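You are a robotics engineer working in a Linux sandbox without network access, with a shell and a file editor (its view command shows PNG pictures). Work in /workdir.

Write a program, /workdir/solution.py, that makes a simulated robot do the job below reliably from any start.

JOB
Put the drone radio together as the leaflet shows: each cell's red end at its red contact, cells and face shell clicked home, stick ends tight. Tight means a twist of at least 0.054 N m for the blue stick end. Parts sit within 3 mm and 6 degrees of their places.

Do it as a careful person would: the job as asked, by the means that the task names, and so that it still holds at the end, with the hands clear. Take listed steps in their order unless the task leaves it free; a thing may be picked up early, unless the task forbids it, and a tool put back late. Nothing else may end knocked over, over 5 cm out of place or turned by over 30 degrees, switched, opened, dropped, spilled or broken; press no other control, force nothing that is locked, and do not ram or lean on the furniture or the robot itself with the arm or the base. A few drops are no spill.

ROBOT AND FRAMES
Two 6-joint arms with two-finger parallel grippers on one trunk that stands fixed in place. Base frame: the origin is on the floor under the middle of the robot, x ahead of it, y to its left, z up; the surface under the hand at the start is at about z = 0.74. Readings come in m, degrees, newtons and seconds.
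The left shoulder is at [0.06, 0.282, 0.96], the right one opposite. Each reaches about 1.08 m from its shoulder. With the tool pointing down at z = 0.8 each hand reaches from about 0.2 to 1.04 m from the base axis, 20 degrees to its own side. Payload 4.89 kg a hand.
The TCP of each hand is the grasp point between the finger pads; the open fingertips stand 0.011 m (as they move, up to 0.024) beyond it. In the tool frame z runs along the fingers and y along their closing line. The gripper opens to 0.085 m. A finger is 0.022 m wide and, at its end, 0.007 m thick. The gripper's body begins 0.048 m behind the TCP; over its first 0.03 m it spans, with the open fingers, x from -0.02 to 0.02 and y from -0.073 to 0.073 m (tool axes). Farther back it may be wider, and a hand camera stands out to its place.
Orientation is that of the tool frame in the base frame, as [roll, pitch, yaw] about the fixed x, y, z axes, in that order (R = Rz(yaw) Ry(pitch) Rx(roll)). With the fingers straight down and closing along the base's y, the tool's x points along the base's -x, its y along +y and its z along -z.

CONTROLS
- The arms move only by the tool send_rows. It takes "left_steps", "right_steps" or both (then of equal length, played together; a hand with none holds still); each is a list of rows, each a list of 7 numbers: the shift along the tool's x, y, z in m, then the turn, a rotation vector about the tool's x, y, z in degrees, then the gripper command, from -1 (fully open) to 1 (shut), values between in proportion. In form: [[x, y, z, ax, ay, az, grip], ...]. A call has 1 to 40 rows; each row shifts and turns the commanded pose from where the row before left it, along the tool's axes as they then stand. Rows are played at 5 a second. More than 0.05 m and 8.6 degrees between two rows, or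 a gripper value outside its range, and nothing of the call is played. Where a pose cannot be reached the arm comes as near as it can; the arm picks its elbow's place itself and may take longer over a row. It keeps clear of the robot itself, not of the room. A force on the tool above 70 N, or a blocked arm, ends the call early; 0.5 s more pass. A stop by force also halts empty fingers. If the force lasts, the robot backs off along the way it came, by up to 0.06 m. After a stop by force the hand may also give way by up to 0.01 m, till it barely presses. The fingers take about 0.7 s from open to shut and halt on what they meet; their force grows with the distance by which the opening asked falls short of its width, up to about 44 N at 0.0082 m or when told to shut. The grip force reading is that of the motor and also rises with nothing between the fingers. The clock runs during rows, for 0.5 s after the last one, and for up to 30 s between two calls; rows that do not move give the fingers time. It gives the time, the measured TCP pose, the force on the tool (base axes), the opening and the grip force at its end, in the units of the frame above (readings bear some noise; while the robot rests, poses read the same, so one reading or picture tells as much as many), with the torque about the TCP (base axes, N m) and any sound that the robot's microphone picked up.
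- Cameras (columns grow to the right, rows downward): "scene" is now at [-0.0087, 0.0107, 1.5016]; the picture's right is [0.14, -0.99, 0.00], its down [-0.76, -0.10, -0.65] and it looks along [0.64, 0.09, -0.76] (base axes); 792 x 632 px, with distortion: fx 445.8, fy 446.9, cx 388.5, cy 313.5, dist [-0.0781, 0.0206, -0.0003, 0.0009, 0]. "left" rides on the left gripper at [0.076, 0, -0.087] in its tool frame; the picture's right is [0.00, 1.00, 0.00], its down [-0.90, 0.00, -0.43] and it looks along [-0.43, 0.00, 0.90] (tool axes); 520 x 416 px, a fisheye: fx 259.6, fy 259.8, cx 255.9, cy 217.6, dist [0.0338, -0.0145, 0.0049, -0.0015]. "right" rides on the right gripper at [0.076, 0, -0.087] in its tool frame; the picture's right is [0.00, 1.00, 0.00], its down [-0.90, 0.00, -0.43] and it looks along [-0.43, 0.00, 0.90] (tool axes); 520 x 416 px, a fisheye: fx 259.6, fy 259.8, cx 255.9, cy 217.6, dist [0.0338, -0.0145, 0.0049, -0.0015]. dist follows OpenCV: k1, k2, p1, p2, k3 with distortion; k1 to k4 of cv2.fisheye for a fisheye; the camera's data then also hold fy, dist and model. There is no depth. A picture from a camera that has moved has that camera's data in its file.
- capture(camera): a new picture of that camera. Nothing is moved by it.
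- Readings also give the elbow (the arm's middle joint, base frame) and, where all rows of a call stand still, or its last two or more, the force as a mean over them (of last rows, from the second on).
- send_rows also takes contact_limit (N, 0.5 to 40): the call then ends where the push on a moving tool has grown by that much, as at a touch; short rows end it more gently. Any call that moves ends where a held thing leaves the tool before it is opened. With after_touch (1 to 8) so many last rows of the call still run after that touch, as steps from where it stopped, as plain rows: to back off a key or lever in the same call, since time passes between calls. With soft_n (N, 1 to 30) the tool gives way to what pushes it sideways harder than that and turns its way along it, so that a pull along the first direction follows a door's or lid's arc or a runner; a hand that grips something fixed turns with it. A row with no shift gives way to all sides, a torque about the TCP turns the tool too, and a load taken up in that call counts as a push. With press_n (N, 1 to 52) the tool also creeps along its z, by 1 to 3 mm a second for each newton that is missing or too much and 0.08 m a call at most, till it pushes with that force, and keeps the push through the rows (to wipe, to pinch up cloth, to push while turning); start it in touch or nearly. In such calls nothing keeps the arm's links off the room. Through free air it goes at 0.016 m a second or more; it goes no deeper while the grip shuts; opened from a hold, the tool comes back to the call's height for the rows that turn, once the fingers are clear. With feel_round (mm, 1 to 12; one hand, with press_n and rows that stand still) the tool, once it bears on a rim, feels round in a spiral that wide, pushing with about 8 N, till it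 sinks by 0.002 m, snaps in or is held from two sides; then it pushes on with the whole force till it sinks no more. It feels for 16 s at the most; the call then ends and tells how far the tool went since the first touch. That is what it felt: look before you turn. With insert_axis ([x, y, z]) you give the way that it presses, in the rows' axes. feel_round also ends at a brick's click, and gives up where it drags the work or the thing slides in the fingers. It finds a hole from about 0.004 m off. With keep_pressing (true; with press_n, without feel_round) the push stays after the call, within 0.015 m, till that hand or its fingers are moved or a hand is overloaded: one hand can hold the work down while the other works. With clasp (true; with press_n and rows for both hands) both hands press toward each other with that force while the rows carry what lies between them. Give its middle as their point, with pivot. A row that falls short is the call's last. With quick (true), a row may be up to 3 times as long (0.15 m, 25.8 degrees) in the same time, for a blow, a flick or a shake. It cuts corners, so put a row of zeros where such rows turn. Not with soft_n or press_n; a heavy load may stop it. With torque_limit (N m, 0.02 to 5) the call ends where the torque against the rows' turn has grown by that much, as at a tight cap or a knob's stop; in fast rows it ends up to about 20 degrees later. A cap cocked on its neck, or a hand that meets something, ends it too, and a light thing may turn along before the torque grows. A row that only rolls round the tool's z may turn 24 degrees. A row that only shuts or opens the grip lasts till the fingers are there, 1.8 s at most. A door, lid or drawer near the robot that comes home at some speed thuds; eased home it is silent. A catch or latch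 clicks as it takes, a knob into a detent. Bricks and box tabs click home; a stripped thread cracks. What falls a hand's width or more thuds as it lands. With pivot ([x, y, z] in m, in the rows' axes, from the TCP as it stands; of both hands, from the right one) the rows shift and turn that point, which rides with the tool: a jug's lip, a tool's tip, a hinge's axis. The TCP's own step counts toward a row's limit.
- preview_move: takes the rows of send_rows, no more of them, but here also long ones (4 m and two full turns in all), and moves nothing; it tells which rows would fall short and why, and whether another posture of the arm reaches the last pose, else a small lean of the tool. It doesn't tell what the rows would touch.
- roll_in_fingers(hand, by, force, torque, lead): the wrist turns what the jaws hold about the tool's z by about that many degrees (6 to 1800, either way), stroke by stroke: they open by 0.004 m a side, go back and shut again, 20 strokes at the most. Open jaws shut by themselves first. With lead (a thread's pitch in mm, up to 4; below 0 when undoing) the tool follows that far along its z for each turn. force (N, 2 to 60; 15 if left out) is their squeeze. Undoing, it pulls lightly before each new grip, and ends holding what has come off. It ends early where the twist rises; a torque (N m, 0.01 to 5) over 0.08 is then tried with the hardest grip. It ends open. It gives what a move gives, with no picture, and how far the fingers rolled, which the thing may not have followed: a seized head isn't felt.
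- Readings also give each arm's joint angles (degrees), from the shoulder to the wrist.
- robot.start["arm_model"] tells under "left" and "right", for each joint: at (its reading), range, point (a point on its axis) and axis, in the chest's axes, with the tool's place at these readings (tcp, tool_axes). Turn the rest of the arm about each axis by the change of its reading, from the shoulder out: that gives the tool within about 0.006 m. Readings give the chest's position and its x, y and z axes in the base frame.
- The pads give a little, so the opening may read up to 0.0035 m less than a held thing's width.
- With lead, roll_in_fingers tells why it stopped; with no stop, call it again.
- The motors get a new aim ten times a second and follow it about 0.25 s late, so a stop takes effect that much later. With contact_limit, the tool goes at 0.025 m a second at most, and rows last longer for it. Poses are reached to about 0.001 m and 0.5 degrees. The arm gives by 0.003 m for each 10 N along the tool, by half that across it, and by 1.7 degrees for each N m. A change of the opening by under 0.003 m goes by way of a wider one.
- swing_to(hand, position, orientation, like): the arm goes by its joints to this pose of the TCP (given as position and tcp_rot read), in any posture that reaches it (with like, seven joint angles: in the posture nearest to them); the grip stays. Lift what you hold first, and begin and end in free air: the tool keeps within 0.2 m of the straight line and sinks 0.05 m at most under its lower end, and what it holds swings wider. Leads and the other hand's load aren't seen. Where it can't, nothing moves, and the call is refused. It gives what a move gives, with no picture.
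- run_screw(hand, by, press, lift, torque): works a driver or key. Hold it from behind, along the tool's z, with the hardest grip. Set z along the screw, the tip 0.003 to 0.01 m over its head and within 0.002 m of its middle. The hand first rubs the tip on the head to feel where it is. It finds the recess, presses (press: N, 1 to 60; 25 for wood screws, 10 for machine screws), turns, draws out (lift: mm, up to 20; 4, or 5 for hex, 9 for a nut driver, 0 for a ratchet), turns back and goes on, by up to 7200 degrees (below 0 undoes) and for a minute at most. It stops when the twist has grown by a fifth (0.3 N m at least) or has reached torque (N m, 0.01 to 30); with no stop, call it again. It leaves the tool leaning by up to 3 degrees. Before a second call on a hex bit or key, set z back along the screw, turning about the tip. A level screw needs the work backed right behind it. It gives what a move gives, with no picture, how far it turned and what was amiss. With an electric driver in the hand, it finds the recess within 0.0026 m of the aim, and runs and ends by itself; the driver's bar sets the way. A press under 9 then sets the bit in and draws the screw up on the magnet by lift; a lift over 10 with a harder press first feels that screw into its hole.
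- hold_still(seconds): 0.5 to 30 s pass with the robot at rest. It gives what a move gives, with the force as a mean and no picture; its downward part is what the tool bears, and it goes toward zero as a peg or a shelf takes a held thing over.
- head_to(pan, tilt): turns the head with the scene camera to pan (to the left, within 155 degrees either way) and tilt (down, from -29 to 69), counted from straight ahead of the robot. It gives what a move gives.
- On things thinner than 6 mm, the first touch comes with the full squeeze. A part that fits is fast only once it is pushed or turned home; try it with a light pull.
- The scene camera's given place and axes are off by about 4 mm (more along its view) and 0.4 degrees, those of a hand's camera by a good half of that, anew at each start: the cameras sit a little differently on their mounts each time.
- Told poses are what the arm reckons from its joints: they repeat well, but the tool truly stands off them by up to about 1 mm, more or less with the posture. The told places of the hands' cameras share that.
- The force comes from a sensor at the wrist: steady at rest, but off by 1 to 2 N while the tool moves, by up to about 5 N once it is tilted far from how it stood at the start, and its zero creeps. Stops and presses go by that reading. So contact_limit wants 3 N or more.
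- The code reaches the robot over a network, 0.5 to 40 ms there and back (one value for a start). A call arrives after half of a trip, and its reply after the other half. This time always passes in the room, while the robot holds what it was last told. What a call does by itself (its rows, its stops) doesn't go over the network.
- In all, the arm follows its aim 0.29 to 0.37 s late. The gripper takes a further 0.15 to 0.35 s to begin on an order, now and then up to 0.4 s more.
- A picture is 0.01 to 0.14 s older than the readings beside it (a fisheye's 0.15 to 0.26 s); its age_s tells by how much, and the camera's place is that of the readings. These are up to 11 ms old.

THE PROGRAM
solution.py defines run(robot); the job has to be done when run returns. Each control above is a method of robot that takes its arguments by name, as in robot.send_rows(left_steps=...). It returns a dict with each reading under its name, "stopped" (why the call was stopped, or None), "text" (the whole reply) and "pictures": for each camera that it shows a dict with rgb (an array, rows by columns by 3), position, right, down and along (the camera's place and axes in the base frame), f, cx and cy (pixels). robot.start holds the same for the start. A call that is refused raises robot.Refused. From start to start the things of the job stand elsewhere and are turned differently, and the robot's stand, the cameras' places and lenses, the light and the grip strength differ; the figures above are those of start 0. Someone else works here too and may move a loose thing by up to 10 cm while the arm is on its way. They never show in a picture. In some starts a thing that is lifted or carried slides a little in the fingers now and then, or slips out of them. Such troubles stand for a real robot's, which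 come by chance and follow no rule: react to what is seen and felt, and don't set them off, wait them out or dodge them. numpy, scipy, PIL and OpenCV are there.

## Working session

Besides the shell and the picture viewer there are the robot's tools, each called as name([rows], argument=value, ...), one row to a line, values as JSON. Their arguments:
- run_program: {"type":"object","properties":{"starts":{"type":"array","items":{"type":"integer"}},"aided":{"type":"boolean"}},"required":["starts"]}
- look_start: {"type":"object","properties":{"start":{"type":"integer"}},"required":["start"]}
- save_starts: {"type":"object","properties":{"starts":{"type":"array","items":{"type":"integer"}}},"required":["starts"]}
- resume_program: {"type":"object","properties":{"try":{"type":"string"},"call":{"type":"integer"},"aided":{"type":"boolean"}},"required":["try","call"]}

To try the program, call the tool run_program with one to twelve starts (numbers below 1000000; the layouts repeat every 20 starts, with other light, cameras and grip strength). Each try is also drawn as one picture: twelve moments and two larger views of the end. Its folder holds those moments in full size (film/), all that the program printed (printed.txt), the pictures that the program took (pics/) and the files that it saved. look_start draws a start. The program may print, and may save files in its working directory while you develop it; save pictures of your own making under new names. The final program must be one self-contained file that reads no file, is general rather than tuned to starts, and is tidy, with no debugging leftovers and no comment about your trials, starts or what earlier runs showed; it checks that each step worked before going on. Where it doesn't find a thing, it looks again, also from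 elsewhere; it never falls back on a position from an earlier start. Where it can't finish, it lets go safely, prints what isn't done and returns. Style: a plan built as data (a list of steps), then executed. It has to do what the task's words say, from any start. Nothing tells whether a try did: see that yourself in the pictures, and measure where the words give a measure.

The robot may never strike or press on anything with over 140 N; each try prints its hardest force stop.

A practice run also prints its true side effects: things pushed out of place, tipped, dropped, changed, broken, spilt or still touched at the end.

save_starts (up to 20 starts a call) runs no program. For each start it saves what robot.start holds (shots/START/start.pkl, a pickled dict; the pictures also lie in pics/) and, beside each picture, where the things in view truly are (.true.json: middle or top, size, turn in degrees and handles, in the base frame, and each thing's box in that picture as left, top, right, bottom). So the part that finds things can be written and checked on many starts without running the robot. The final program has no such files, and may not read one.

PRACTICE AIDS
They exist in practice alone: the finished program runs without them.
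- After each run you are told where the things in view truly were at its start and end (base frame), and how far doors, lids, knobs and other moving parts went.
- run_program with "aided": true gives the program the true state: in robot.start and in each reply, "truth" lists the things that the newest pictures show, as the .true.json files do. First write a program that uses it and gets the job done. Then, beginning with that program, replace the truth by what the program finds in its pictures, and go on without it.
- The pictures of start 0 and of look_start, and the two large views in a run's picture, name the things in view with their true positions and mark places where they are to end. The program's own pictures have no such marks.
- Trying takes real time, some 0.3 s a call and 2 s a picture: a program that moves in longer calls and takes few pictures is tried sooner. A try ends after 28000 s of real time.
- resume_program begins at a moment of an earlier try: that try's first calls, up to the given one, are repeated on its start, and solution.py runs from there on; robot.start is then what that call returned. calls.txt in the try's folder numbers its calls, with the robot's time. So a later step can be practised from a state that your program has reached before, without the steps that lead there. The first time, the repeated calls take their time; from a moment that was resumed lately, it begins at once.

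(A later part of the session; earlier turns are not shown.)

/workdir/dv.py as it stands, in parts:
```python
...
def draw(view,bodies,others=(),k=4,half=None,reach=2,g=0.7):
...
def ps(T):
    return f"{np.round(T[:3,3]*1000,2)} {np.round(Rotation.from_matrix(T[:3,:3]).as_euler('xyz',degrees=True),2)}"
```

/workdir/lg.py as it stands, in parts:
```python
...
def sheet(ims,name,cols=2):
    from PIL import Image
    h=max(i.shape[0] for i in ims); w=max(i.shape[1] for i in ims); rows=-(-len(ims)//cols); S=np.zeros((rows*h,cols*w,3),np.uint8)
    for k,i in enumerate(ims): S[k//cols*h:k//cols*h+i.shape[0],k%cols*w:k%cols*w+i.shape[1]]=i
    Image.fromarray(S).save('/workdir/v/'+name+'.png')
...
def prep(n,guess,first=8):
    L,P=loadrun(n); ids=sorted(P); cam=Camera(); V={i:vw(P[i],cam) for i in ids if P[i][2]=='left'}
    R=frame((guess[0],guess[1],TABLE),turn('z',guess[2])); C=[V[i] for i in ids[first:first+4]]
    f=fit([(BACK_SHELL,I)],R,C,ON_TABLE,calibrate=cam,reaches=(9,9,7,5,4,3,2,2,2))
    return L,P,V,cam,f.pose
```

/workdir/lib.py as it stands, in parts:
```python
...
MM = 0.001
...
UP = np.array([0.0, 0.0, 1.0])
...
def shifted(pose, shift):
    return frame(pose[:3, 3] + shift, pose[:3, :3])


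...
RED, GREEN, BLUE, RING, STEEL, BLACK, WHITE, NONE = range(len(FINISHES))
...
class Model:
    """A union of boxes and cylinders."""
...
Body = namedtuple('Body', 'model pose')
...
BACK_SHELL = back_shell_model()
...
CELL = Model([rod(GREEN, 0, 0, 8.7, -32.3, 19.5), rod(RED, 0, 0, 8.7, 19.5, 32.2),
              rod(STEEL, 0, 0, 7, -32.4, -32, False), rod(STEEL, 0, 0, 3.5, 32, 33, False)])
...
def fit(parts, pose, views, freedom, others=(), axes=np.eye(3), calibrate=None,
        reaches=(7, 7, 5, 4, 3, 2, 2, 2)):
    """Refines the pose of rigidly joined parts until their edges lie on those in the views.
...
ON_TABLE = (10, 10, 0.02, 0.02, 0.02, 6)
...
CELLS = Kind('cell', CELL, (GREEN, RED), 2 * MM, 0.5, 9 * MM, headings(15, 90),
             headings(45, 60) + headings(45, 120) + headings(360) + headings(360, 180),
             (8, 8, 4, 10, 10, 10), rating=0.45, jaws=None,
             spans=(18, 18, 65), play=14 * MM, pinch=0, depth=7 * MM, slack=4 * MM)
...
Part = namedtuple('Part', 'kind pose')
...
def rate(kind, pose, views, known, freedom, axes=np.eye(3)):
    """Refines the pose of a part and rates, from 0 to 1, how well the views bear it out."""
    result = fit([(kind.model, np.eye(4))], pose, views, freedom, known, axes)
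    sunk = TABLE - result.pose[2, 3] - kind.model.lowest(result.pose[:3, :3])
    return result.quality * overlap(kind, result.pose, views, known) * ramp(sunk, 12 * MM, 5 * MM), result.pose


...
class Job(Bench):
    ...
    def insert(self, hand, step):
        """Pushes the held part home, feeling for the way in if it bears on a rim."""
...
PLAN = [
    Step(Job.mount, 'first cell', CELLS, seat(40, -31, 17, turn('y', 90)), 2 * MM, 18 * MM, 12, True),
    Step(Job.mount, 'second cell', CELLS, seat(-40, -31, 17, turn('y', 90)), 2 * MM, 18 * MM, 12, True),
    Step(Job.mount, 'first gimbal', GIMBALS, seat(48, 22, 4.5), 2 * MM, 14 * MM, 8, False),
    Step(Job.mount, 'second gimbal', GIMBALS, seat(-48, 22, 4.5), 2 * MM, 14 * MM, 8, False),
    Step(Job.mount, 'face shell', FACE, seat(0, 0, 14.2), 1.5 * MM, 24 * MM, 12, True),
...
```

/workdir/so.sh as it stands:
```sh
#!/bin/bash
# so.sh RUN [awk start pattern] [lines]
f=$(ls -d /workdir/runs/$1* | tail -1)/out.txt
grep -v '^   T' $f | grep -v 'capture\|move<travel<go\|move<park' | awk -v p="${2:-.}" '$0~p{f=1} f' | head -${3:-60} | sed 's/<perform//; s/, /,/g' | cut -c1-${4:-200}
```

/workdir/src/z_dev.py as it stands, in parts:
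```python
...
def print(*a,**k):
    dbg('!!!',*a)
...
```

```bash
cd /workdir && cat > tr.sh <<'E'
#!/bin/bash
# tr.sh RUN NAMEPATTERN [n]: how the truth of a thing changed, with the setbacks between
f=$(ls -d /workdir/runs/$1* | tail -1)/out.txt
awk -v w="$2" '/^#/{c=$1} /!!!/{sub(/ *!!! /,""); sub(/mount the /,""); print c, substr($0,1,60); next} /^   T/{s=""; for(i=1;i<=NF;i++) if($i ~ w) s=s" "$i; if(s!=p && s!="") {print c s; p=s}}' $f | head -${3:-40}
E
chmod +x tr.sh; ./so.sh 025_start137 DROP 52 200 | grep -v 'let_go\|move<pick\|open<pick'; ./tr.sh 025_start137 '^(cell|shell)' 20
```

```text
   !!! DROP first cell 0.55 [526.7,104.7,783.4] [-0.372,-0.928,0.003]
#38 t101 _bring2<mount<carry_out [3] l p[526.6,104.4,801.2] r[180.0,-0.1,-111.8] F[-0.5,-0.15,-0.32] Tz-0.01 g28.5/0 
#39 t103 _bring2<mount<carry_out [5] l p[526.5,104.4,801.2] r[180.0,-0.1,-111.8] F[-0.31,-0.12,-0.11] Tz-0.02 g0.0/28 
   !!! mount the first cell: the cell slipped out of the fingers
   fit measure_radio back 2 [622.6,149.7,740.0] [-134.7,0.0,0.0] d [0.0,0.3,0.0] 0.2deg q0.63
   fit rate cell 2 [577.9,146.9,766.2] [-0.667,-0.745,0.01] d [5.5,3.9,9.2] 3.0deg q0.05
   >>> first cell 0.0 [-6.6  1.2  9.2] 3.0
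   sight cell 2  0.87 [525,108,759] [-0.43,-0.84,-0.34] ; 0.14 [497,65,748] [0.58,0.81,0.11]
   grasp 6.7 [522.1,103.1,774.9] [115.8,8.8,-162.4] h63 [18. 32.  4.]
   fit rate cell 1 [524.9,108.1,758.7] [-0.436,-0.835,-0.336] d [0.2,-0.1,-0.0] 0.4deg q0.91
#55 t130 feel<pick<mount [13,4] l p[522.0,102.2,774.5] r[-179.9,19.6,-117.2] F[-0.26,-0.42,-0.06] Tz-0.03 g31.5/0 
#56 t132 open<shut<pick [1] l p[522.0,102.2,774.4] r[-179.9,19.6,-117.2] F[-0.45,-0.31,-0.01] Tz-0.02 g17.5/38 
   held 0.75 [0.4,-0.1,0.0] [-0.4,0.8,0.0]
   fit measure_radio back 1 [622.3,150.3,740.0] [-134.8,0.0,0.0] d [-0.2,0.6,-0.0] 0.1deg q0.83
   held 0.75 [-0.0,0.1,-0.0] [-0.1,0.0,-0.0]
   fit measure_radio back 1 [624.5,152.4,740.0] [-134.8,0.0,0.0] d [2.2,2.1,-0.0] 0.0deg q0.74
#61 t139 move<bring<_bring2 [5] l p[574.0,145.5,789.7] r[179.7,0.7,-135.1] F[0.08,0.62,-0.3] Tz-0.01 g17.5/38 
#62 t141 feel<insert<mount [14,12] l p[574.3,144.9,781.7] r[179.9,1.2,-135.2] F[0.0,0.5,-0.1] Tz-0.01 g17.5/38 stopped in row 8 (left hand): TOUCH
#63 t158 insert<mount<carry_out [3,12,3] l p[574.9,144.0,775.4] r[179.4,1.0,-136.2] F[-0.23,0.54,7.54] Tz0.05 g17.5/38 the left tool went since the first touch: [0.0007,-0.0013,-0.0055]
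#64 t160 feel<insert<mount [9,19.200000000000003] l p[575.0,143.9,774.1] r[179.5,1.0,-135.3] F[-0.8,0.7,2.0] Tz-0.04 g17.5/38 stopped in row 6 (left hand): TOUCH
   fit measure_radio back 2 [625.7,149.9,740.0] [-135.7,0.0,0.0] d [1.2,-2.5,0.0] 0.9deg q0.86
   fit rate cell 2 [575.2,144.3,759.0] [-0.704,-0.705,-0.08] d [-0.2,0.2,2.0] 4.7deg q0.99
   >>> first cell 0.97 [ 0.  -0.3  2. ] 4.7
   !!! mount the first cell: it is not home
   fit measure_radio back 2 [625.8,150.0,740.0] [-135.8,0.0,0.0] d [0.0,0.1,0.0] 0.0deg q0.86
   fit rate cell 2 [575.3,144.4,758.9] [-0.703,-0.706,-0.09] d [-0.2,0.2,1.9] 5.2deg q0.98
   >>> first cell 0.96 [ 0.1 -0.3  1.9] 5.2
   sight cell 2  0.87 [575,145,759] [-0.7,-0.71,-0.09] ; 0.13 [539,109,755] [0.74,0.67,0.06]
   grasp 3.4 [574.1,143.8,776.5] [134.7,3.6,-176.4] h45 [18. 23.  4.]
   fit rate cell 1 [575.1,144.7,759.4] [-0.702,-0.707,-0.089] d [-0.1,-0.1,0.0] 0.0deg q0.98
#84 t189 feel<pick<mount [12,4] l p[574.0,144.0,776.1] r[-180.0,5.3,-134.7] F[-0.31,0.25,0.12] Tz-0.01 g23.2/0 
#85 t190 open<shut<pick [1] l p[574.1,144.1,776.3] r[179.8,4.9,-134.8] F[-0.35,0.47,0.42] Tz0.03 g17.5/38 
   held 0.66 [0.6,-0.0,-0.1] [0.0,-0.2,-0.0]
   fit measure_radio back 1 [627.6,147.3,740.0] [-132.5,0.0,0.0] d [1.8,-2.7,0.0] 3.3deg q0.43
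   !!! mount the first cell: the radio has been moved
#89 t199 feel<set_down<free_hands [19,4] l p[516.1,23.6,777.8] r[-180.0,-0.3,-134.9] F[-0.3,0.3,-0.7] Tz-0.02 g17.5/38 heard: snap | stopped in row 9 (left hand): TOUCH
   landing [516.0,24.0,765.6] [135.0,-0.3,179.7] [ 0.1 -0.4 12.2] (np.float64(0.39188123320731033),0)
#91 t204 feel<set_down<free_hands [19,4] l p[468.0,-11.4,774.2] r[-179.9,-0.4,-179.8] F[0.5,0.5,-0.2] Tz-0.01 g17.5/38 stopped in row 11 (left hand): TOUCH
   landing [468.0,-12.0,765.6] [180.0,-0.4,-180.0] [0.  0.6 8.6] (np.float64(0.39188123320731033),0)
#93 t210 feel<set_down<free_hands [19,4] l p[515.5,-48.6,786.2] r[180.0,-0.4,134.9] F[0.1,0.6,-1.0] Tz0.0 g17.5/38 stopped in row 5 (left hand): TOUCH
   landing [516.0,-48.0,765.6] [-135.0,-0.3,-179.7] [-0.5 -0.6 20.6] (np.float64(0.39188123320731033),0)
#3 shell[630,142,751]y-135t0 cell[460,281,749]y-129t0 cell[472,59,757]y-85t3 shell[615,340,757]y4t0
#37 DROP first cell 0.55 [526.7, 104.7, 783.4] [-0.372, -0.928, 
#39 first cell: the cell slipped out of the fingers
#44 shell[630,142,751]y-135t0 cell[460,281,749]y-129t0 cell[525,107,759]y-118t57 shell[615,340,757]y4t0
#58 shell[630,142,751]y-135t0 cell[460,281,749]y-129t0 cell[571,143,783]y-134t55 shell[615,340,757]y4t0
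#60 shell[630,142,751]y-135t0 cell[460,281,749]y-129t0 cell[573,143,775]y-135t55 shell[615,340,757]y4t0
#69 shell[633,142,751]y-136t0 cell[460,281,749]y-129t0 cell[575,144,759]y-135t57 shell[615,340,757]y4t0
#71 first cell: it is not home
#87 shell[632,141,765]y-137t10 cell[460,281,749]y-129t0 cell[576,144,784]y-136t56 shell[615,340,757]y4t0
#87 first cell: the radio has been moved
#98 shell[516,-104,759]y135t5 cell[460,281,749]y-129t0 cell[517,-46,762]y134t50 shell[615,340,757]y4t0
#114 first cell: the fingers missed the cell
#119 shell[516,-104,759]y135t5 cell[488,332,749]y-129t41 cell[517,-46,762]y134t50 shell[615,340,757]y4t0
#141 shell[516,-104,759]y135t5 cell[575,143,786]y-136t42 cell[517,-46,762]y134t50 shell[615,340,757]y4t0
#141 first cell: the radio has been moved
#148 shell[516,-104,759]y135t5 cell[511,36,749]y90t5 cell[517,-46,762]y134t50 shell[615,340,757]y4t0
#166 shell[516,-104,759]y135t5 cell[575,144,814]y-136t7 cell[517,-46,762]y134t50 shell[615,340,757]y4t0
#166 first cell: the radio has been moved
#173 shell[516,-104,759]y135t5 cell[519,34,749]y-135t11 cell[517,-46,762]y134t50 shell[615,340,757]y4t0
#191 shell[516,-104,759]y135t5 cell[576,144,813]y-136t12 cell[517,-46,762]y134t50 shell[615,340,757]y4t0
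```

```bash
cd /workdir && ./so.sh 025_start154 DROP 200 190 | grep 'held\|insert\|>>>\|!!!\|grasp\|measure_radio back 1' | head -48; ./tr.sh 025_start154 '^(shell.[4-6]..,[0-9]*,7[4-6][0-46-9]|gimbal)' 24 | cut -c1-150
```

```text
   !!! DROP first cell 0.37 [498.4,192.1,783.4] [-0.933,-0.361,-0.006]
   !!! mount the first cell: the cell slipped out of the fingers
   >>> first cell 0.03 [2.5 3.3 2.5] 9.4
   grasp 2.0 [487.9,207.0,772.7] [152.6,11.7,-174.0] h27 [18. 32.  4.]
   held 0.72 [0.2,-0.1,-0.5] [-0.2,-0.2,-0.0]
   fit measure_radio back 1 [579.1,148.1,740.0] [-89.9,-0.0,-0.0] d [0.5,-0.1,-0.0] 0.0deg q0.83
   held 0.68 [-0.1,0.0,0.1] [-0.1,0.1,-0.0]
   fit measure_radio back 1 [579.3,151.3,740.0] [-90.1,-0.0,-0.0] d [0.2,3.2,-0.0] 0.1deg q0.75
#63 t136 feel<insert<mount [14,12] l p[548.6,112.2,778.1] r[180.0,0.1,-90.1] F[-0.3,1.0,1.4] Tz0.0 g17.7/24 stopped in row 10 (left hand): TOUCH
#64 t154 insert<mount<carry_out [3,12,3] l p[551.8,112.0,777.7] r[-179.8,0.2,-90.8] F[-0.08,0.08,7.44] Tz0.11 g17.7/24 the left tool went since the first touch: [0.0032,0.0002,-0.0006]
#65 t156 feel<insert<mount [9,19.200000000000003] l p[551.7,111.5,771.3] r[-179.8,0.2,-90.3] F[-2.29,0.04,20.9] Tz0.01 g17.2/24 
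   >>> first cell 0.91 [-0.1  0.   4.2] 9.4
   !!! mount the first cell: it is not home
   >>> first cell 0.9 [0.2 0.1 4. ] 9.8
   grasp 4.0 [551.2,111.0,779.4] [90.7,0.0,-180.0] h89 [18. 32.  4.]
   held 0.77 [0.3,-0.1,0.2] [0.0,-0.6,-0.0]
   fit measure_radio back 1 [578.6,152.6,740.0] [-90.0,-0.0,0.0] d [-4.4,2.1,0.0] 1.1deg q0.74
   held 0.72 [0.1,-0.0,-0.1] [-0.0,-0.6,0.0]
   fit measure_radio back 1 [578.4,152.1,740.0] [-90.0,-0.0,0.0] d [-0.2,-0.5,-0.0] 0.1deg q0.70
#92 t198 feel<insert<mount [14,12] l p[548.0,115.5,777.1] r[179.9,-11.8,-89.8] F[-0.1,-0.2,0.7] Tz-0.01 g17.7/24 stopped in row 10 (left hand): TOUCH
#93 t215 insert<mount<carry_out [3,12,3] l p[550.5,114.9,776.8] r[179.9,-11.8,-89.9] F[-0.28,0.03,7.5] Tz-0.16 g17.7/24 the left tool went since the first touch: [0.0024,-0.0004,-0.0004]
#94 t218 feel<insert<mount [9,19.200000000000003] l p[550.9,114.4,770.8] r[-179.9,-12.0,-89.6] F[-4.83,0.67,20.49] Tz-0.06 g17.7/24 
   >>> first cell 0.88 [ 0.1 -0.   4.5] 10.6
   !!! mount the first cell: it is not home
   >>> first cell 0.9 [-0.3 -0.2  5.1] 10.7
   grasp 3.4 [547.7,107.7,778.4] [91.1,0.2,-169.4] h89 [18. 32.  4.]
   held 0.74 [0.6,-0.1,-0.8] [-0.1,-1.4,0.0]
   fit measure_radio back 1 [576.8,147.6,740.0] [-91.1,-0.0,0.0] d [-2.3,-2.4,-0.0] 0.3deg q0.85
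   held 0.71 [-0.0,-0.0,0.0] [0.1,0.2,-0.0]
   fit measure_radio back 1 [576.7,147.5,740.0] [-91.2,-0.0,0.0] d [-0.1,-0.1,-0.0] 0.1deg q0.85
#121 t261 feel<insert<mount [14,12] l p[545.2,109.3,773.1] r[-179.7,-1.5,-91.4] F[-0.1,0.0,1.1] Tz-0.01 g17.7/24 heard: snap | stopped in row 11 (left hand): TOUCH
   >>> first cell 0.9 [ 0.   0.3 -0.7] 0.1
   grasp 2.2 [366.3,101.4,765.7] [103.9,-0.1,179.8] h76 [18.  32.   3.6]
   !!! DROP second cell 0.91 [531.0,180.5,783.6] [0.232,-0.973,-0.001]
   !!! mount the second cell: the cell slipped out of the fingers
   >>> second cell 0.0 [ 4.   7.3 -1.8] 2.2
   grasp 8.6 [463.7,189.4,760.4] [178.9,-0.0,-177.8] h1 [65.  79.   2.8]
   !!! mount the second cell: the cell has to be taken afresh
   >>> second cell 0.0 [-0.4  7.2 -2.3] 1.6
   grasp 2.9 [588.4,-144.3,766.6] [-135.3,-2.4,-177.7] h-45 [18. 32.  4.]
   held 0.76 [1.5,-0.2,-0.6] [0.3,-2.2,-0.0]
   fit measure_radio back 1 [576.4,147.7,740.0] [-91.3,-0.0,0.0] d [-0.0,-0.5,0.0] 0.1deg q0.87
   held 0.76 [0.1,-0.0,-0.1] [0.1,0.1,-0.0]
   fit measure_radio back 1 [576.4,147.5,740.0] [-91.3,-0.0,0.0] d [0.0,-0.2,0.0] 0.0deg q0.83
#188 t385 feel<insert<mount [15,12] l p[546.9,186.1,775.0] r[179.9,-2.7,88.8] F[0.2,0.2,1.3] Tz0.0 g18.0/24 heard: snap | stopped in row 12 (left hand): TOUCH
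   >>> second cell 0.95 [-0.1 -0.1 -0.3] 1.0
   grasp 1.0 [432.8,18.0,771.6] [147.5,0.0,180.0] h32 [40. 54.  6.]
   !!! DROP first gimbal 0.71 [550.7,74.2,774.3] [8.5,-0.4,-0.0]
#3 shell[589,148,751]y-90t0 gimbal[433,18,762]y-57t0 gimbal[474,359,762]y-109t0 shell[597,356,757]y-96t0
#38 DROP first cell 0.37 [498.4, 192.1, 783.4] [-0.933, -0.361, 
#40 first cell: the cell slipped out of the fingers
#70 shell[594,150,751]y-91t0 gimbal[433,18,762]y-57t0 gimbal[474,359,762]y-109t0 shell[597,356,757]y-96t0
#72 first cell: it is not home
#88 shell[589,149,751]y-90t0 gimbal[433,18,762]y-57t0 gimbal[474,359,762]y-109t0 shell[597,356,757]y-96t0
#99 shell[590,150,751]y-91t0 gimbal[433,18,762]y-57t0 gimbal[474,359,762]y-109t0 shell[597,356,757]y-96t0
#101 first cell: it is not home
#117 shell[587,148,751]y-91t0 gimbal[433,18,762]y-57t0 gimbal[474,359,762]y-109t0 shell[597,356,757]y-96t0
#140 DROP second cell 0.91 [531.0, 180.5, 783.6] [0.232, -0.973, 
#142 second cell: the cell slipped out of the fingers
#163 second cell: the cell has to be taken afresh
#193 shell[588,146,751]y-91t0 gimbal[433,18,762]y-57t0 gimbal[474,359,762]y-109t0 shell[597,356,757]y-96t0
#207 DROP first gimbal 0.71 [550.7, 74.2, 774.3] [8.5, -0.4, -0.0
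#211 shell[592,146,751]y-89t0 gimbal[618,91,780]y-112t16 gimbal[474,359,762]y-109t0 shell[597,356,757]y-96t0
#211 first gimbal: the gimbal has slid out of true
#212 first gimbal: the left arm fell short
#215 first gimbal: the gimbal slipped out of the fingers
#220 shell[490,86,751]y-108t0 gimbal[479,40,773]y-45t0 gimbal[474,359,762]y-109t0 shell[597,356,757]y-96t0
#243 first gimbal: the fingers met something
#262 first gimbal: the fingers met something
#266 shell[490,86,751]y-108t0 gimbal[479,39,773]y-45t0 gimbal[474,359,762]y-109t0 shell[597,356,757]y-96t0
#281 first gimbal: the fingers met something
#299 shell[490,86,751]y-108t0 gimbal[486,37,826]y-107t0 gimbal[474,359,762]y-109t0 shell[597,356,757]y-96t0
```

```bash
cd /workdir && grep -h 'fit measure_radio back 1' runs/02[2-5]*/out.txt | python -c "
import sys,re,numpy as np
R=[]
for l in sys.stdin:
    m=re.search(r'd \[(.*?)\] (.*?)deg q(.*)',l); d=np.array(eval(m[1])); R.append((np.hypot(*d[:2]),float(m[2]),float(m[3])))
R=np.array(R); ok=R[R[:,2]>0.53]; print(len(R),len(ok),np.percentile(ok[:,0],[50,90,95,99]),np.percentile(ok[:,2],[1,5,25,50]))
print(ok[ok[:,0]>1.3])
"
```

```text
248 234 [0.28284271 0.63245553 0.9786195  3.28524369] [0.64   0.7265 0.8425 0.9   ]
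[[1.58113883 0.9        0.72      ]
 [6.64906008 1.9        0.92      ]
 [1.47648231 0.         0.82      ]
 [3.20156212 0.         0.82      ]
 [3.04138127 0.         0.74      ]
 [3.20624391 0.1        0.75      ]
 [4.8754487  1.1        0.74      ]
 [3.32415403 0.3        0.85      ]]
```

```bash
cd /workdir && for f in runs/02[0-5]*/out.txt; do awk -v f=$f '/^#/{c=$1} /held/{print f, c, $0}' $f; done | python -c "
import sys,re,numpy as np
n=0
for l in sys.stdin:
    m=re.findall(r'\[(.*?)\]',l); n+=1
    if len(m)<2: print(l.strip()[5:]); continue
    d=np.array(eval(m[0])); a=np.array(eval(m[1]))
    if np.linalg.norm(d)>2.2 or (np.abs(a).max()>4): print(l.strip()[5:].replace('/out.txt',''))
print(n)
" | head -50
cat > /tmp/a.py <<'E'
import sys; sys.path.insert(0,'/workdir')
from lg import *
ims=[]
for n,g,i,seatk in (('025_start154',(0.5786,0.148,-90),61,0),('025_start137',(0.6226,0.1495,-135),60,0)):
    L,P,V,cam,R=prep(n,g); print(ps(R)); v=V[i]
    held=Part(CELLS,shifted(R@PLAN[0].seat,UP*0.018)); r,p=rate(CELLS,held.pose,[v],(),(4,4,4,3,3,3)); o=[Body(CELL,p)]
    for reaches in ((7,7,5,4,3,2,2,2),(3,3,2,2,2)):
        f=fit([(BACK_SHELL,I)],R,[v],ON_TABLE,o,reaches=reaches); print(r,reaches,ps(f.pose),f.quality)
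        ims.append(draw(v,[Body(BACK_SHELL,f.pose)],o,k=2,half=130))
sheet(ims,'a')
E
python /tmp/a.py
```

```text
021_start120 #134 #134 t268 insert<mount<carry_out [3,12,3] l p[658.8,101.5,799.4] r[179.7,0.4,92.3] F[-0.06,0.37,7.38] Tz-0.01 g11.9/33 the left tool went since the first touch: [-0.0019,-0.0015,-0.0034] | heard: snap | stopped in row 3 (left hand): it sank and bears again,or is held from two sides; the commanded pose is now the measured one
021_start120 #179 #179 t343 insert<mount<carry_out [3,8,3] l p[611.2,77.8,811.8] r[-179.8,-0.9,-177.4] F[-0.92,0.83,7.68] Tz0.02 g13.9/33 the left tool went since the first touch: [-0.0027,0.0004,-0.0049] | stopped in row 3 (left hand): it sank and bears again,or is held from two sides; the commanded pose is now the measured one
021_start123 #146 #146 t297 insert<mount<carry_out [3,12,3] l p[692.9,32.6,799.5] r[-179.2,0.0,-154.7] F[-1.07,-0.5,6.54] Tz0.03 g12.0/26 the left tool went since the first touch: [-0.0004,0.0027,-0.0031] | heard: snap | stopped in row 3 (left hand): it sank and bears again,or is held from two sides; the commanded pose is now the measured one
021_start123 #170 #170 t335 insert<mount<carry_out [3,8,3] l p[730.5,-2.1,812.0] r[-179.8,0.8,175.8] F[-0.3,-0.39,6.65] Tz0.0 g14.1/27 the left tool went since the first touch: [-0.0035,0.0001,-0.0051] | stopped in row 3 (left hand): it sank and bears again,or is held from two sides; the commanded pose is now the measured one
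021_start124 #60    held 0.52 [1.1, -0.0, 2.5] [0.1, -6.5, -0.0]
021_start124 #128 #128 t253 move<travel<go [19] l p[682.5,305.5,851.7] r[180.0,-0.2,168.8] F[-0.7,0.0,0.2] Tz-0.01 g0.0/30 stopped in row 8 (left hand): the held thing left the tool; the commanded pose is now the measured one
021_start124 #156 #156 t304 insert<mount<carry_out [3,12,3] l p[712.8,142.9,800.4] r[-179.8,-0.1,-157.1] F[-1.34,0.35,7.0] Tz-0.01 g12.0/39 the left tool went since the first touch: [-0.0018,-0.0014,-0.0048] | heard: snap | stopped in row 3 (left hand): it sank and bears again,or is held from two sides; the commanded pose is now the measured one
021_start125 #128 #128 t246 move<travel<go [6] l p[577.5,358.6,810.8] r[-180.0,0.0,-168.6] F[0.22,-0.2,-0.29] Tz-0.02 g0.0/26 stopped in row 6 (left hand): the held thing left the tool; the commanded pose is now the measured one
021_start125 #165 #165 t310 move<travel<go [7] l p[574.3,357.8,810.9] r[179.9,-0.1,-168.0] F[0.45,-0.03,-0.43] Tz-0.01 g0.0/24 stopped in row 7 (left hand): the held thing left the tool; the commanded pose is now the measured one
022_start125 #83    held 0.5 [0.3, -0.0, 3.7] [-0.0, -1.1, 0.1]
022_start125 #106    held 0.58 [0.6, -0.0, 3.6] [0.0, 0.1, 0.1]
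022_start126 #157 #157 t308 insert<mount<carry_out [3,8,3] l p[776.2,107.8,812.4] r[-179.6,1.0,173.6] F[-0.6,0.73,6.54] Tz-0.01 g13.9/40 the left tool went since the first touch: [-0.0013,-0.0004,-0.005] | stopped in row 3 (left hand): it sank and bears again,or is held from two sides; the commanded pose is now the measured one
022_start128 #59 #59 t141 move<travel<go [30] l p[506.6,39.9,831.4] r[-179.9,0.1,-173.7] F[0.0,0.4,-0.3] Tz0.01 g0.0/34 stopped in row 14 (left hand): the held thing left the tool; the commanded pose is now the measured one
022_start128 #175 #175 t342 insert<mount<carry_out [3,8,3] l p[627.6,53.6,813.0] r[-179.6,0.7,-175.6] F[-1.35,0.89,6.93] Tz-0.01 g14.0/42 the left tool went since the first touch: [-0.0014,0.0004,-0.0049] | stopped in row 3 (left hand): it sank and bears again,or is held from two sides; the commanded pose is now the measured one
022_start128 #234 #234 t526 insert<mount<carry_out [3,8,3] l p[620.0,149.9,811.7] r[-179.8,1.2,-175.9] F[-0.7,0.68,6.9] Tz0.01 g14.0/42 the left tool went since the first touch: [-0.0007,-0.0009,-0.0049] | stopped in row 3 (left hand): it sank and bears again,or is held from two sides; the commanded pose is now the measured one
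022_start129 #157 #157 t323 insert<mount<carry_out [3,8,3] l p[618.6,84.1,812.6] r[-179.9,0.7,-176.3] F[-0.95,0.38,6.93] Tz-0.01 g14.1/42 the left tool went since the first touch: [-0.0007,-0.0008,-0.0049] | stopped in row 3 (left hand): it sank and bears again,or is held from two sides; the commanded pose is now the measured one
022_start130 #70 #70 t152 move<travel<go [14] l p[540.4,143.6,832.9] r[180.0,-0.6,-179.9] F[-0.5,-0.1,0.8] Tz-0.02 g0.0/18 stopped in row 10 (left hand): the held thing left the tool; the commanded pose is now the measured one
022_start131 #88 #88 t193 insert<mount<carry_out [3,8,3] l p[770.4,139.1,776.1] r[179.9,-1.3,-171.2] F[-0.53,-0.2,4.82] Tz-0.02 g39.9/42 the left tool went since the first touch: [0.0002,0.0,-0.0057] | stopped in row 3 (left hand): it sank and bears again,or is held from two sides; the commanded pose is now the measured one
022_start131 #112 #112 t238 insert<mount<carry_out [3,8,3] l p[677.3,125.7,776.8] r[-179.7,-2.2,-171.7] F[0.17,-0.15,5.99] Tz0.0 g39.9/42 the left tool went since the first touch: [0.0019,0.0019,-0.0051] | stopped in row 3 (left hand): it sank and bears again,or is held from two sides; the commanded pose is now the measured one
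022_start132 #89    held 0.41 [-1.6, -0.0, 2.0] [0.1, -2.5, -0.1]
022_start132 #92 #92 t203 insert<mount<carry_out [3,8,3] l p[691.4,176.3,776.4] r[179.9,-2.4,162.9] F[0.11,-0.26,6.22] Tz0.02 g40.0/37 the left tool went since the first touch: [-0.0001,-0.0003,-0.0051] | stopped in row 3 (left hand): it sank and bears again,or is held from two sides; the commanded pose is now the measured one
022_start132 #116 #116 t249 insert<mount<carry_out [3,8,3] l p[662.2,84.9,776.3] r[-179.8,-2.8,163.0] F[0.12,0.31,5.91] Tz0.01 g40.0/38 the left tool went since the first touch: [0.0003,-0.0004,-0.005] | stopped in row 3 (left hand): it sank and bears again,or is held from two sides; the commanded pose is now the measured one
024_start130 #52 #52 t122 move<travel<go [26] l p[512.8,-55.7,833.2] r[-178.6,-2.7,165.1] F[-0.4,0.5,0.1] Tz0.01 g0.0/18 stopped in row 13 (left hand): the held thing left the tool; the commanded pose is now the measured one
024_start130 #432    held 0.54 [-2.3, 0.1, 2.0] [0.3, -0.6, -0.0]
024_start135 #323 #323 t706 move<travel<go [21] l p[462.3,147.9,833.0] r[179.8,-0.6,117.9] F[1.3,0.8,-1.2] Tz0.0 g0.0/20 stopped in row 9 (left hand): the held thing left the tool; the commanded pose is now the measured one
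024_start135 #379    held 0.55 [-2.1, 0.1, 3.6] [-0.4, -3.5, 0.0]
024_start145 #258    held 0.37 [-1.4, 0.0, 1.8] [-0.1, -1.9, 0.0]
024_start145 #261 #261 t680 insert<mount<carry_out [3,8,3] l p[612.2,6.7,776.9] r[179.7,-1.3,152.2] F[-0.78,0.45,6.5] Tz-0.02 g40.0/38 the left tool went since the first touch: [0.0002,-0.0008,-0.0057] | stopped in row 3 (left hand): it sank and bears again,or is held from two sides; the commanded pose is now the measured one
024_start145 #476 #476 t1157 insert<mount<carry_out [3,8,3] l p[656.6,93.2,812.1] r[179.6,1.1,-177.7] F[-0.7,-0.65,7.05] Tz-0.01 g14.0/39 the left tool went since the first touch: [-0.0016,-0.0002,-0.005] | stopped in row 3 (left hand): it sank and bears again,or is held from two sides; the commanded pose is now the measured one
025_start136 #71 #71 t161 move<_bring2<mount [15] l p[587.1,235.5,801.8] r[179.1,-0.9,-134.3] F[0.4,0.0,0.2] Tz0.01 g0.0/33 stopped in row 8 (left hand): the held thing left the tool; the commanded pose is now the measured one
025_start136 #124 #124 t248 move<_bring2<mount [7] l p[550.4,-1.3,831.2] r[179.7,-0.7,-73.0] F[-0.19,0.11,-0.13] Tz0.02 g0.0/33 stopped in row 7 (left hand): the held thing left the tool; the commanded pose is now the measured one
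025_start138 #80 #80 t171 move<_bring2<mount [6] l p[578.3,207.4,802.3] r[179.6,-0.7,162.9] F[-1.09,-0.56,0.48] Tz0.01 g0.0/20 stopped in row 6 (left hand): the held thing left the tool; the commanded pose is now the measured one
025_start138 #117 #117 t240 move<travel<go [29] l p[671.2,114.4,801.3] r[179.8,0.3,-167.9] F[-1.0,0.1,0.8] Tz0.01 g0.0/20 stopped in row 17 (left hand): the held thing left the tool; the commanded pose is now the measured one
025_start138 #193    held 0.04 [5.4, -1.4, -4.3] [-0.2, 9.2, -0.3]
025_start138 #196 #196 t396 move<travel<go [23] r p[609.9,-77.8,838.0] r[-180.0,-0.1,179.9] F[0.3,-0.4,-0.4] Tz0.01 g0.0/20 stopped in row 10 (right hand): the held thing left the tool; the commanded pose is now the measured one
025_start138 #264    held 0.5 [1.5, 0.5, 4.4] [0.1, -3.0, 0.2]
025_start138 #307 #307 t602 move<travel<go [23] l p[698.0,184.4,851.2] r[179.7,0.1,-122.6] F[0.0,-0.6,-0.2] Tz0.04 g0.0/20 stopped in row 8 (left hand): the held thing left the tool; the commanded pose is now the measured one
025_start138 #332    held 0.75 [0.5, -0.0, 6.9] [-0.0, -1.1, 0.1]
025_start138 #500 #500 t1058 insert<mount<carry_out [3,8,3] l p[755.7,114.5,811.0] r[-180.0,1.5,178.9] F[-0.97,1.11,6.72] Tz0.02 g14.0/25 the left tool went since the first touch: [-0.0028,0.0006,-0.005] | stopped in row 3 (left hand): it sank and bears again,or is held from two sides; the commanded pose is now the measured one
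025_start139 #195 #195 t405 insert<mount<carry_out [3,8,3] l p[624.9,167.3,776.8] r[179.8,-1.1,-173.1] F[-0.34,-0.26,7.27] Tz0.02 g40.0/28 the left tool went since the first touch: [0.0012,0.0019,-0.0056] | stopped in row 3 (left hand): it sank and bears again,or is held from two sides; the commanded pose is now the measured one
025_start141 #61 #61 t136 move<travel<go [15] l p[544.8,50.0,832.0] r[179.9,-0.5,-108.0] F[0.1,0.0,-0.7] Tz-0.01 g0.0/23 stopped in row 9 (left hand): the held thing left the tool; the commanded pose is now the measured one
025_start141 #156    held 0.04 [8.4, -1.4, -3.2] [-0.2, -2.1, -0.3]
025_start141 #224    held 0.49 [0.6, 0.5, 5.9] [0.2, -1.6, 0.2]
025_start141 #226    held 0.39 [-1.3, -0.0, 2.0] [-0.3, -2.4, 0.2]
025_start141 #229 #229 t496 insert<mount<carry_out [3,8,3] l p[629.3,153.2,785.6] r[179.8,-3.2,178.1] F[0.29,-0.3,6.84] Tz-0.01 g40.0/33 the left tool went since the first touch: [0.0011,0.0019,-0.0056] | stopped in row 3 (left hand): it sank and bears again,or is held from two sides; the commanded pose is now the measured one
025_start141 #464 #464 t1074 insert<mount<carry_out [3,8,3] l p[627.3,146.6,810.9] r[-179.7,0.4,177.5] F[0.7,-0.03,7.73] Tz0.0 g14.0/33 the left tool went since the first touch: [-0.0028,-0.003,-0.0056] | stopped in row 3 (left hand): it sank and bears again,or is held from two sides; the commanded pose is now the measured one
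025_start142 #261 #261 t551 insert<mount<carry_out [3,8,3] l p[724.4,197.5,776.0] r[179.6,-1.5,175.1] F[0.16,0.06,6.35] Tz0.01 g40.0/26 the left tool went since the first touch: [-0.0001,0.0,-0.0055] | stopped in row 3 (left hand): it sank and bears again,or is held from two sides; the commanded pose is now the measured one
025_start150/out.txt #695     self.move(*goals, step=0.025 if self.held else 0.04)
025_start154 #211    held 0.06 [-6.9, -0.1, 0.6] [0.1, 9.8, -0.1]
025_start154 #215 #215 t438 move<travel<go [26] l p[452.8,24.2,803.7] r[-179.7,-0.8,-134.8] F[-0.4,0.4,-0.5] Tz0.0 g0.0/20 stopped in row 3 (left hand): the held thing left the tool; the commanded pose is now the measured one
[578.6  148.21 740.  ] [  0.    -0.   -89.95]
0.6773848013687609 (7, 7, 5, 4, 3, 2, 2, 2) [579.28 151.38 740.  ] [  0.    -0.   -90.06] 0.7485460010625513
0.6773848013687609 (3, 3, 2, 2, 2) [579.27 148.13 740.  ] [  0.    -0.   -90.06] 0.7939387689030664
[622.55 149.36 740.  ] [  -0.     0.  -134.5]
0.7425666921293046 (7, 7, 5, 4, 3, 2, 2, 2) [624.51 152.4  740.  ] [  -0.      0.   -134.84] 0.7387674569086695
0.7425666921293046 (3, 3, 2, 2, 2) [622.4  150.31 740.  ] [  -0.      0.   -134.85] 0.7535671431496622
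```

View /workdir/v/a.png

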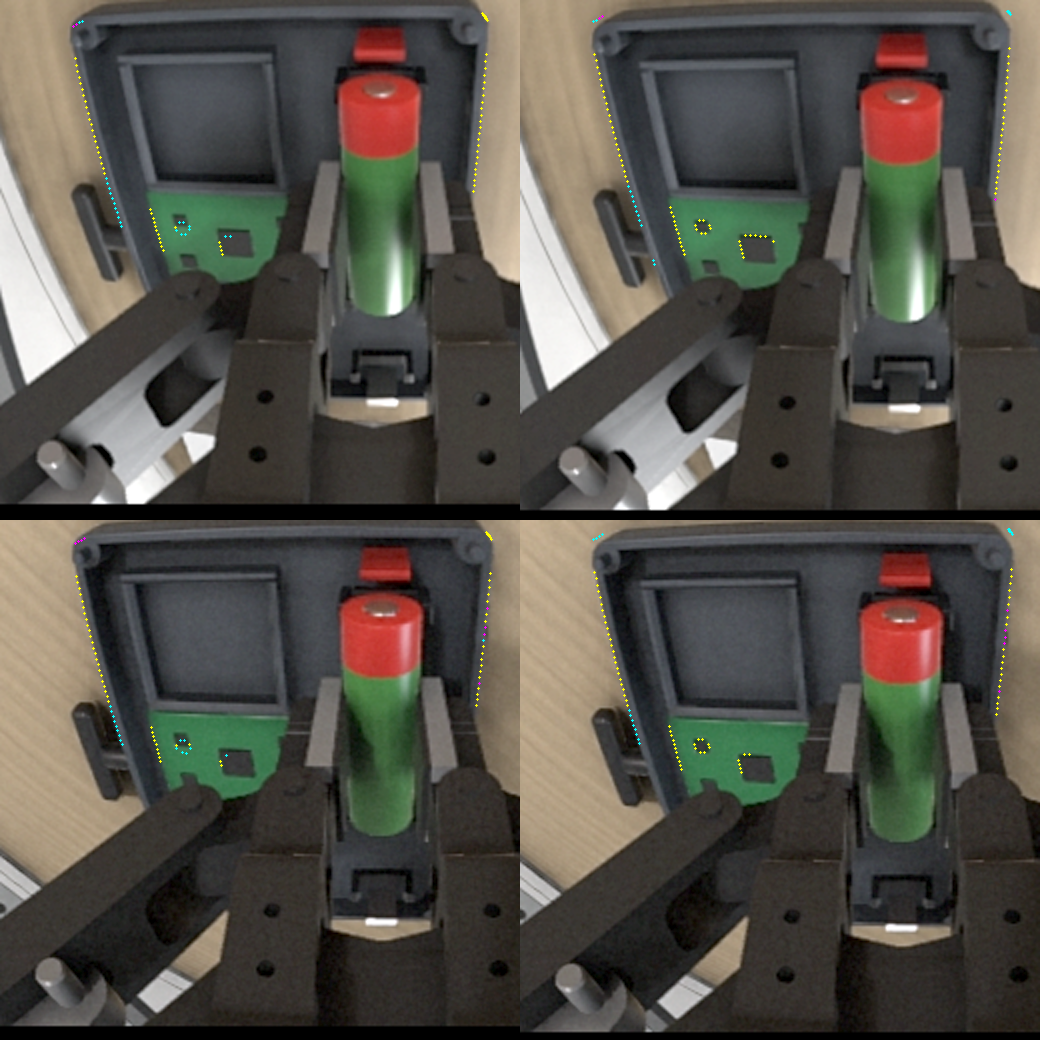

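```bash
cd /workdir && cat ds.py shape.py | cut -c1-220; cat > /tmp/a.py <<'E'
import sys; sys.path.insert(0,'/workdir')
from lg import *
L,P,V,cam,R=prep('025_start154',(0.5786,0.148,-90)); ids=sorted(V)[8:12]
M=Model([s._replace(traced=True) if (s.finish==RED or (s.finish==BLACK and abs(s.centre[2]+s.half[2]-0.011)<1e-5 and s.centre[1]<0.06)) else s for s in BACK_SHELL.solids],1.5*MM)
ims=[draw(V[i],[Body(M,R)],k=3,half=110,reach=2,g=0.55) for i in ids[1:]]
ims.append(draw(V[61],[Body(M,R)],[Body(CELL,shifted(R@PLAN[0].seat,UP*0.018))],k=3,half=110,g=0.55))
sheet([i[:520] for i in ims],'a')
E
python /tmp/a.py
```

```text
import pickle,glob
def load(s):
    return pickle.load(open(glob.glob(f'/workdir/runs/01[34]_start{100+s}/log.pkl')[0],'rb'))
from dv import *
from ds import load
I=np.eye(4)
def truthpose(l,name,near=None):
    near=l['state'][l['cam']+'_position'] if near is None else near
    t=min([t for t in l['truth'] if t['name']==name],key=lambda t:np.hypot(*(np.array(t['centre'][:2])-near[:2])))
    R=turn('z',t['yaw']); c=np.array(t['centre'])
    if name=='radio back shell': return frame([*(c-R@[0,0.0105,0])[:2],TABLE],R)
    if name=='lithium cell':
        tl=t['tilt'] if t['tilt']<45 else abs(t['tilt']-90)
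        return frame(c,R@turn('y',90))
    return frame([c[0],c[1],t['foot_top_z'][0]],R)
def shape(model,items,label=''):
    rows={}
    for v,T in items:
        e=trace(v,[Body(model,T)],(),2)
        if not len(e.points): continue
        m=misses(v,e); P=apply(inverse(T),e.points)
        d=np.array([np.abs(Model([s]).distance(P))+(0 if s.traced else 1) if s.traced else np.ones(len(P)) for s in model.solids])
        top=np.array([np.minimum(np.abs(P[:,2]-s.centre[2]-s.half[2]),np.abs(P[:,2]-s.centre[2]+s.half[2])+1e-6) for s in model.solids])
        own=(d*100+np.minimum(top,1e-3)).argmin(0)
        G=np.column_stack([(misses(v,e,frame(T[:3,k]*1e-5))-m)/1e-5*MM for k in range(3)])
        for k in set(own):
            s=model.solids[k]; i=(own==k)&(e.weights>0.5)&(np.abs(m)<1.5); q=(P[i]-s.centre)/s.half; g=G[i]
            if s.round: hx=g[:,0]*q[:,0]+g[:,1]*q[:,1]; hy=0*hx
            else: hx=g[:,0]*q[:,0]; hy=g[:,1]*q[:,1]
            J=np.column_stack([g[:,0],g[:,1],hx,hy,g[:,2]*(q[:,2]<-0.99),g[:,2]*(q[:,2]>0.99)])
            rows.setdefault(k,[]).append(np.c_[J,m[i]])
    print(label)
    for k in sorted(rows):
        A=np.concatenate(rows[k]); J,m=A[:,:-1],A[:,-1]; w=np.ones(len(m))
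        for _ in range(5):
            x=-np.linalg.solve(J.T@(w[:,None]*J)+np.eye(6)*1,J.T@(w*m)); w=1/(1+((m+J@x)/0.3)**2)
        s=model.solids[k]; cur=np.r_[s.centre[:2],s.half[:2],s.centre[2]-s.half[2],s.centre[2]+s.half[2]]/MM
        print(k,FINISHES[s.finish],len(m),cur,'->',x,'rms %.2f %.2f'%(np.median(np.abs(m)),np.median(np.abs(m+J@x))))
def calibrated(s):
    L=load(s); cam=Camera(); mkview(L[3],cam)
    B=[l for l in L if l['tag']=='radio back shell']; V=[mkview(l,cam) for l in B]
    f=fit([(BACK_SHELL,I)],truthpose(B[0],'radio back shell'),V,(10,10,0.02,0.02,0.02,5),calibrate=cam,reaches=(9,9,7,5,4,3,2,2,2))
    return L,cam,V,f
if __name__=='__main__':
    back=[];face=[];gim=[];cell=[];end=[]
    for s in range(20):
        L,cam,V,f=calibrated(s); back+=[(v,f.pose) for v in V]
        T=truthpose([l for l in L if l['tag']=='radio back shell'][0],'radio back shell')
        print(s,ps(inverse(T)@f.pose),round(f.quality,2),cam.correction[:3]*1000,np.degrees(cam.correction[3:]))
        for name,model,out,fr in (('radio face shell',FACE_SHELL,face,(10,10,.02,.02,.02,5)),('stick gimbal',GIMBAL,gim,(10,10,.02,.02,.02,5)),('blue stick end',STICK_END,end,(10,10,.02,.02,.02,.01)),('lithium cell',CELL
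            B=[l for l in L if l['tag']==name]
            for a,b in zip(B[::2],B[1::2]):
                V=[mkview(a,cam),mkview(b,cam)]; g=fit([(model,I)],truthpose(a,name),V,fr)
                if g.quality>0.6: out+=[(v,g.pose) for v in V]
    for m,it,n in ((BACK_SHELL,back,'back'),(FACE_SHELL,face,'face'),(GIMBAL,gim,'gimbal'),(CELL,cell,'cell'),(STICK_END,end,'end')): shape(m,it,n+str(len(it)))
```

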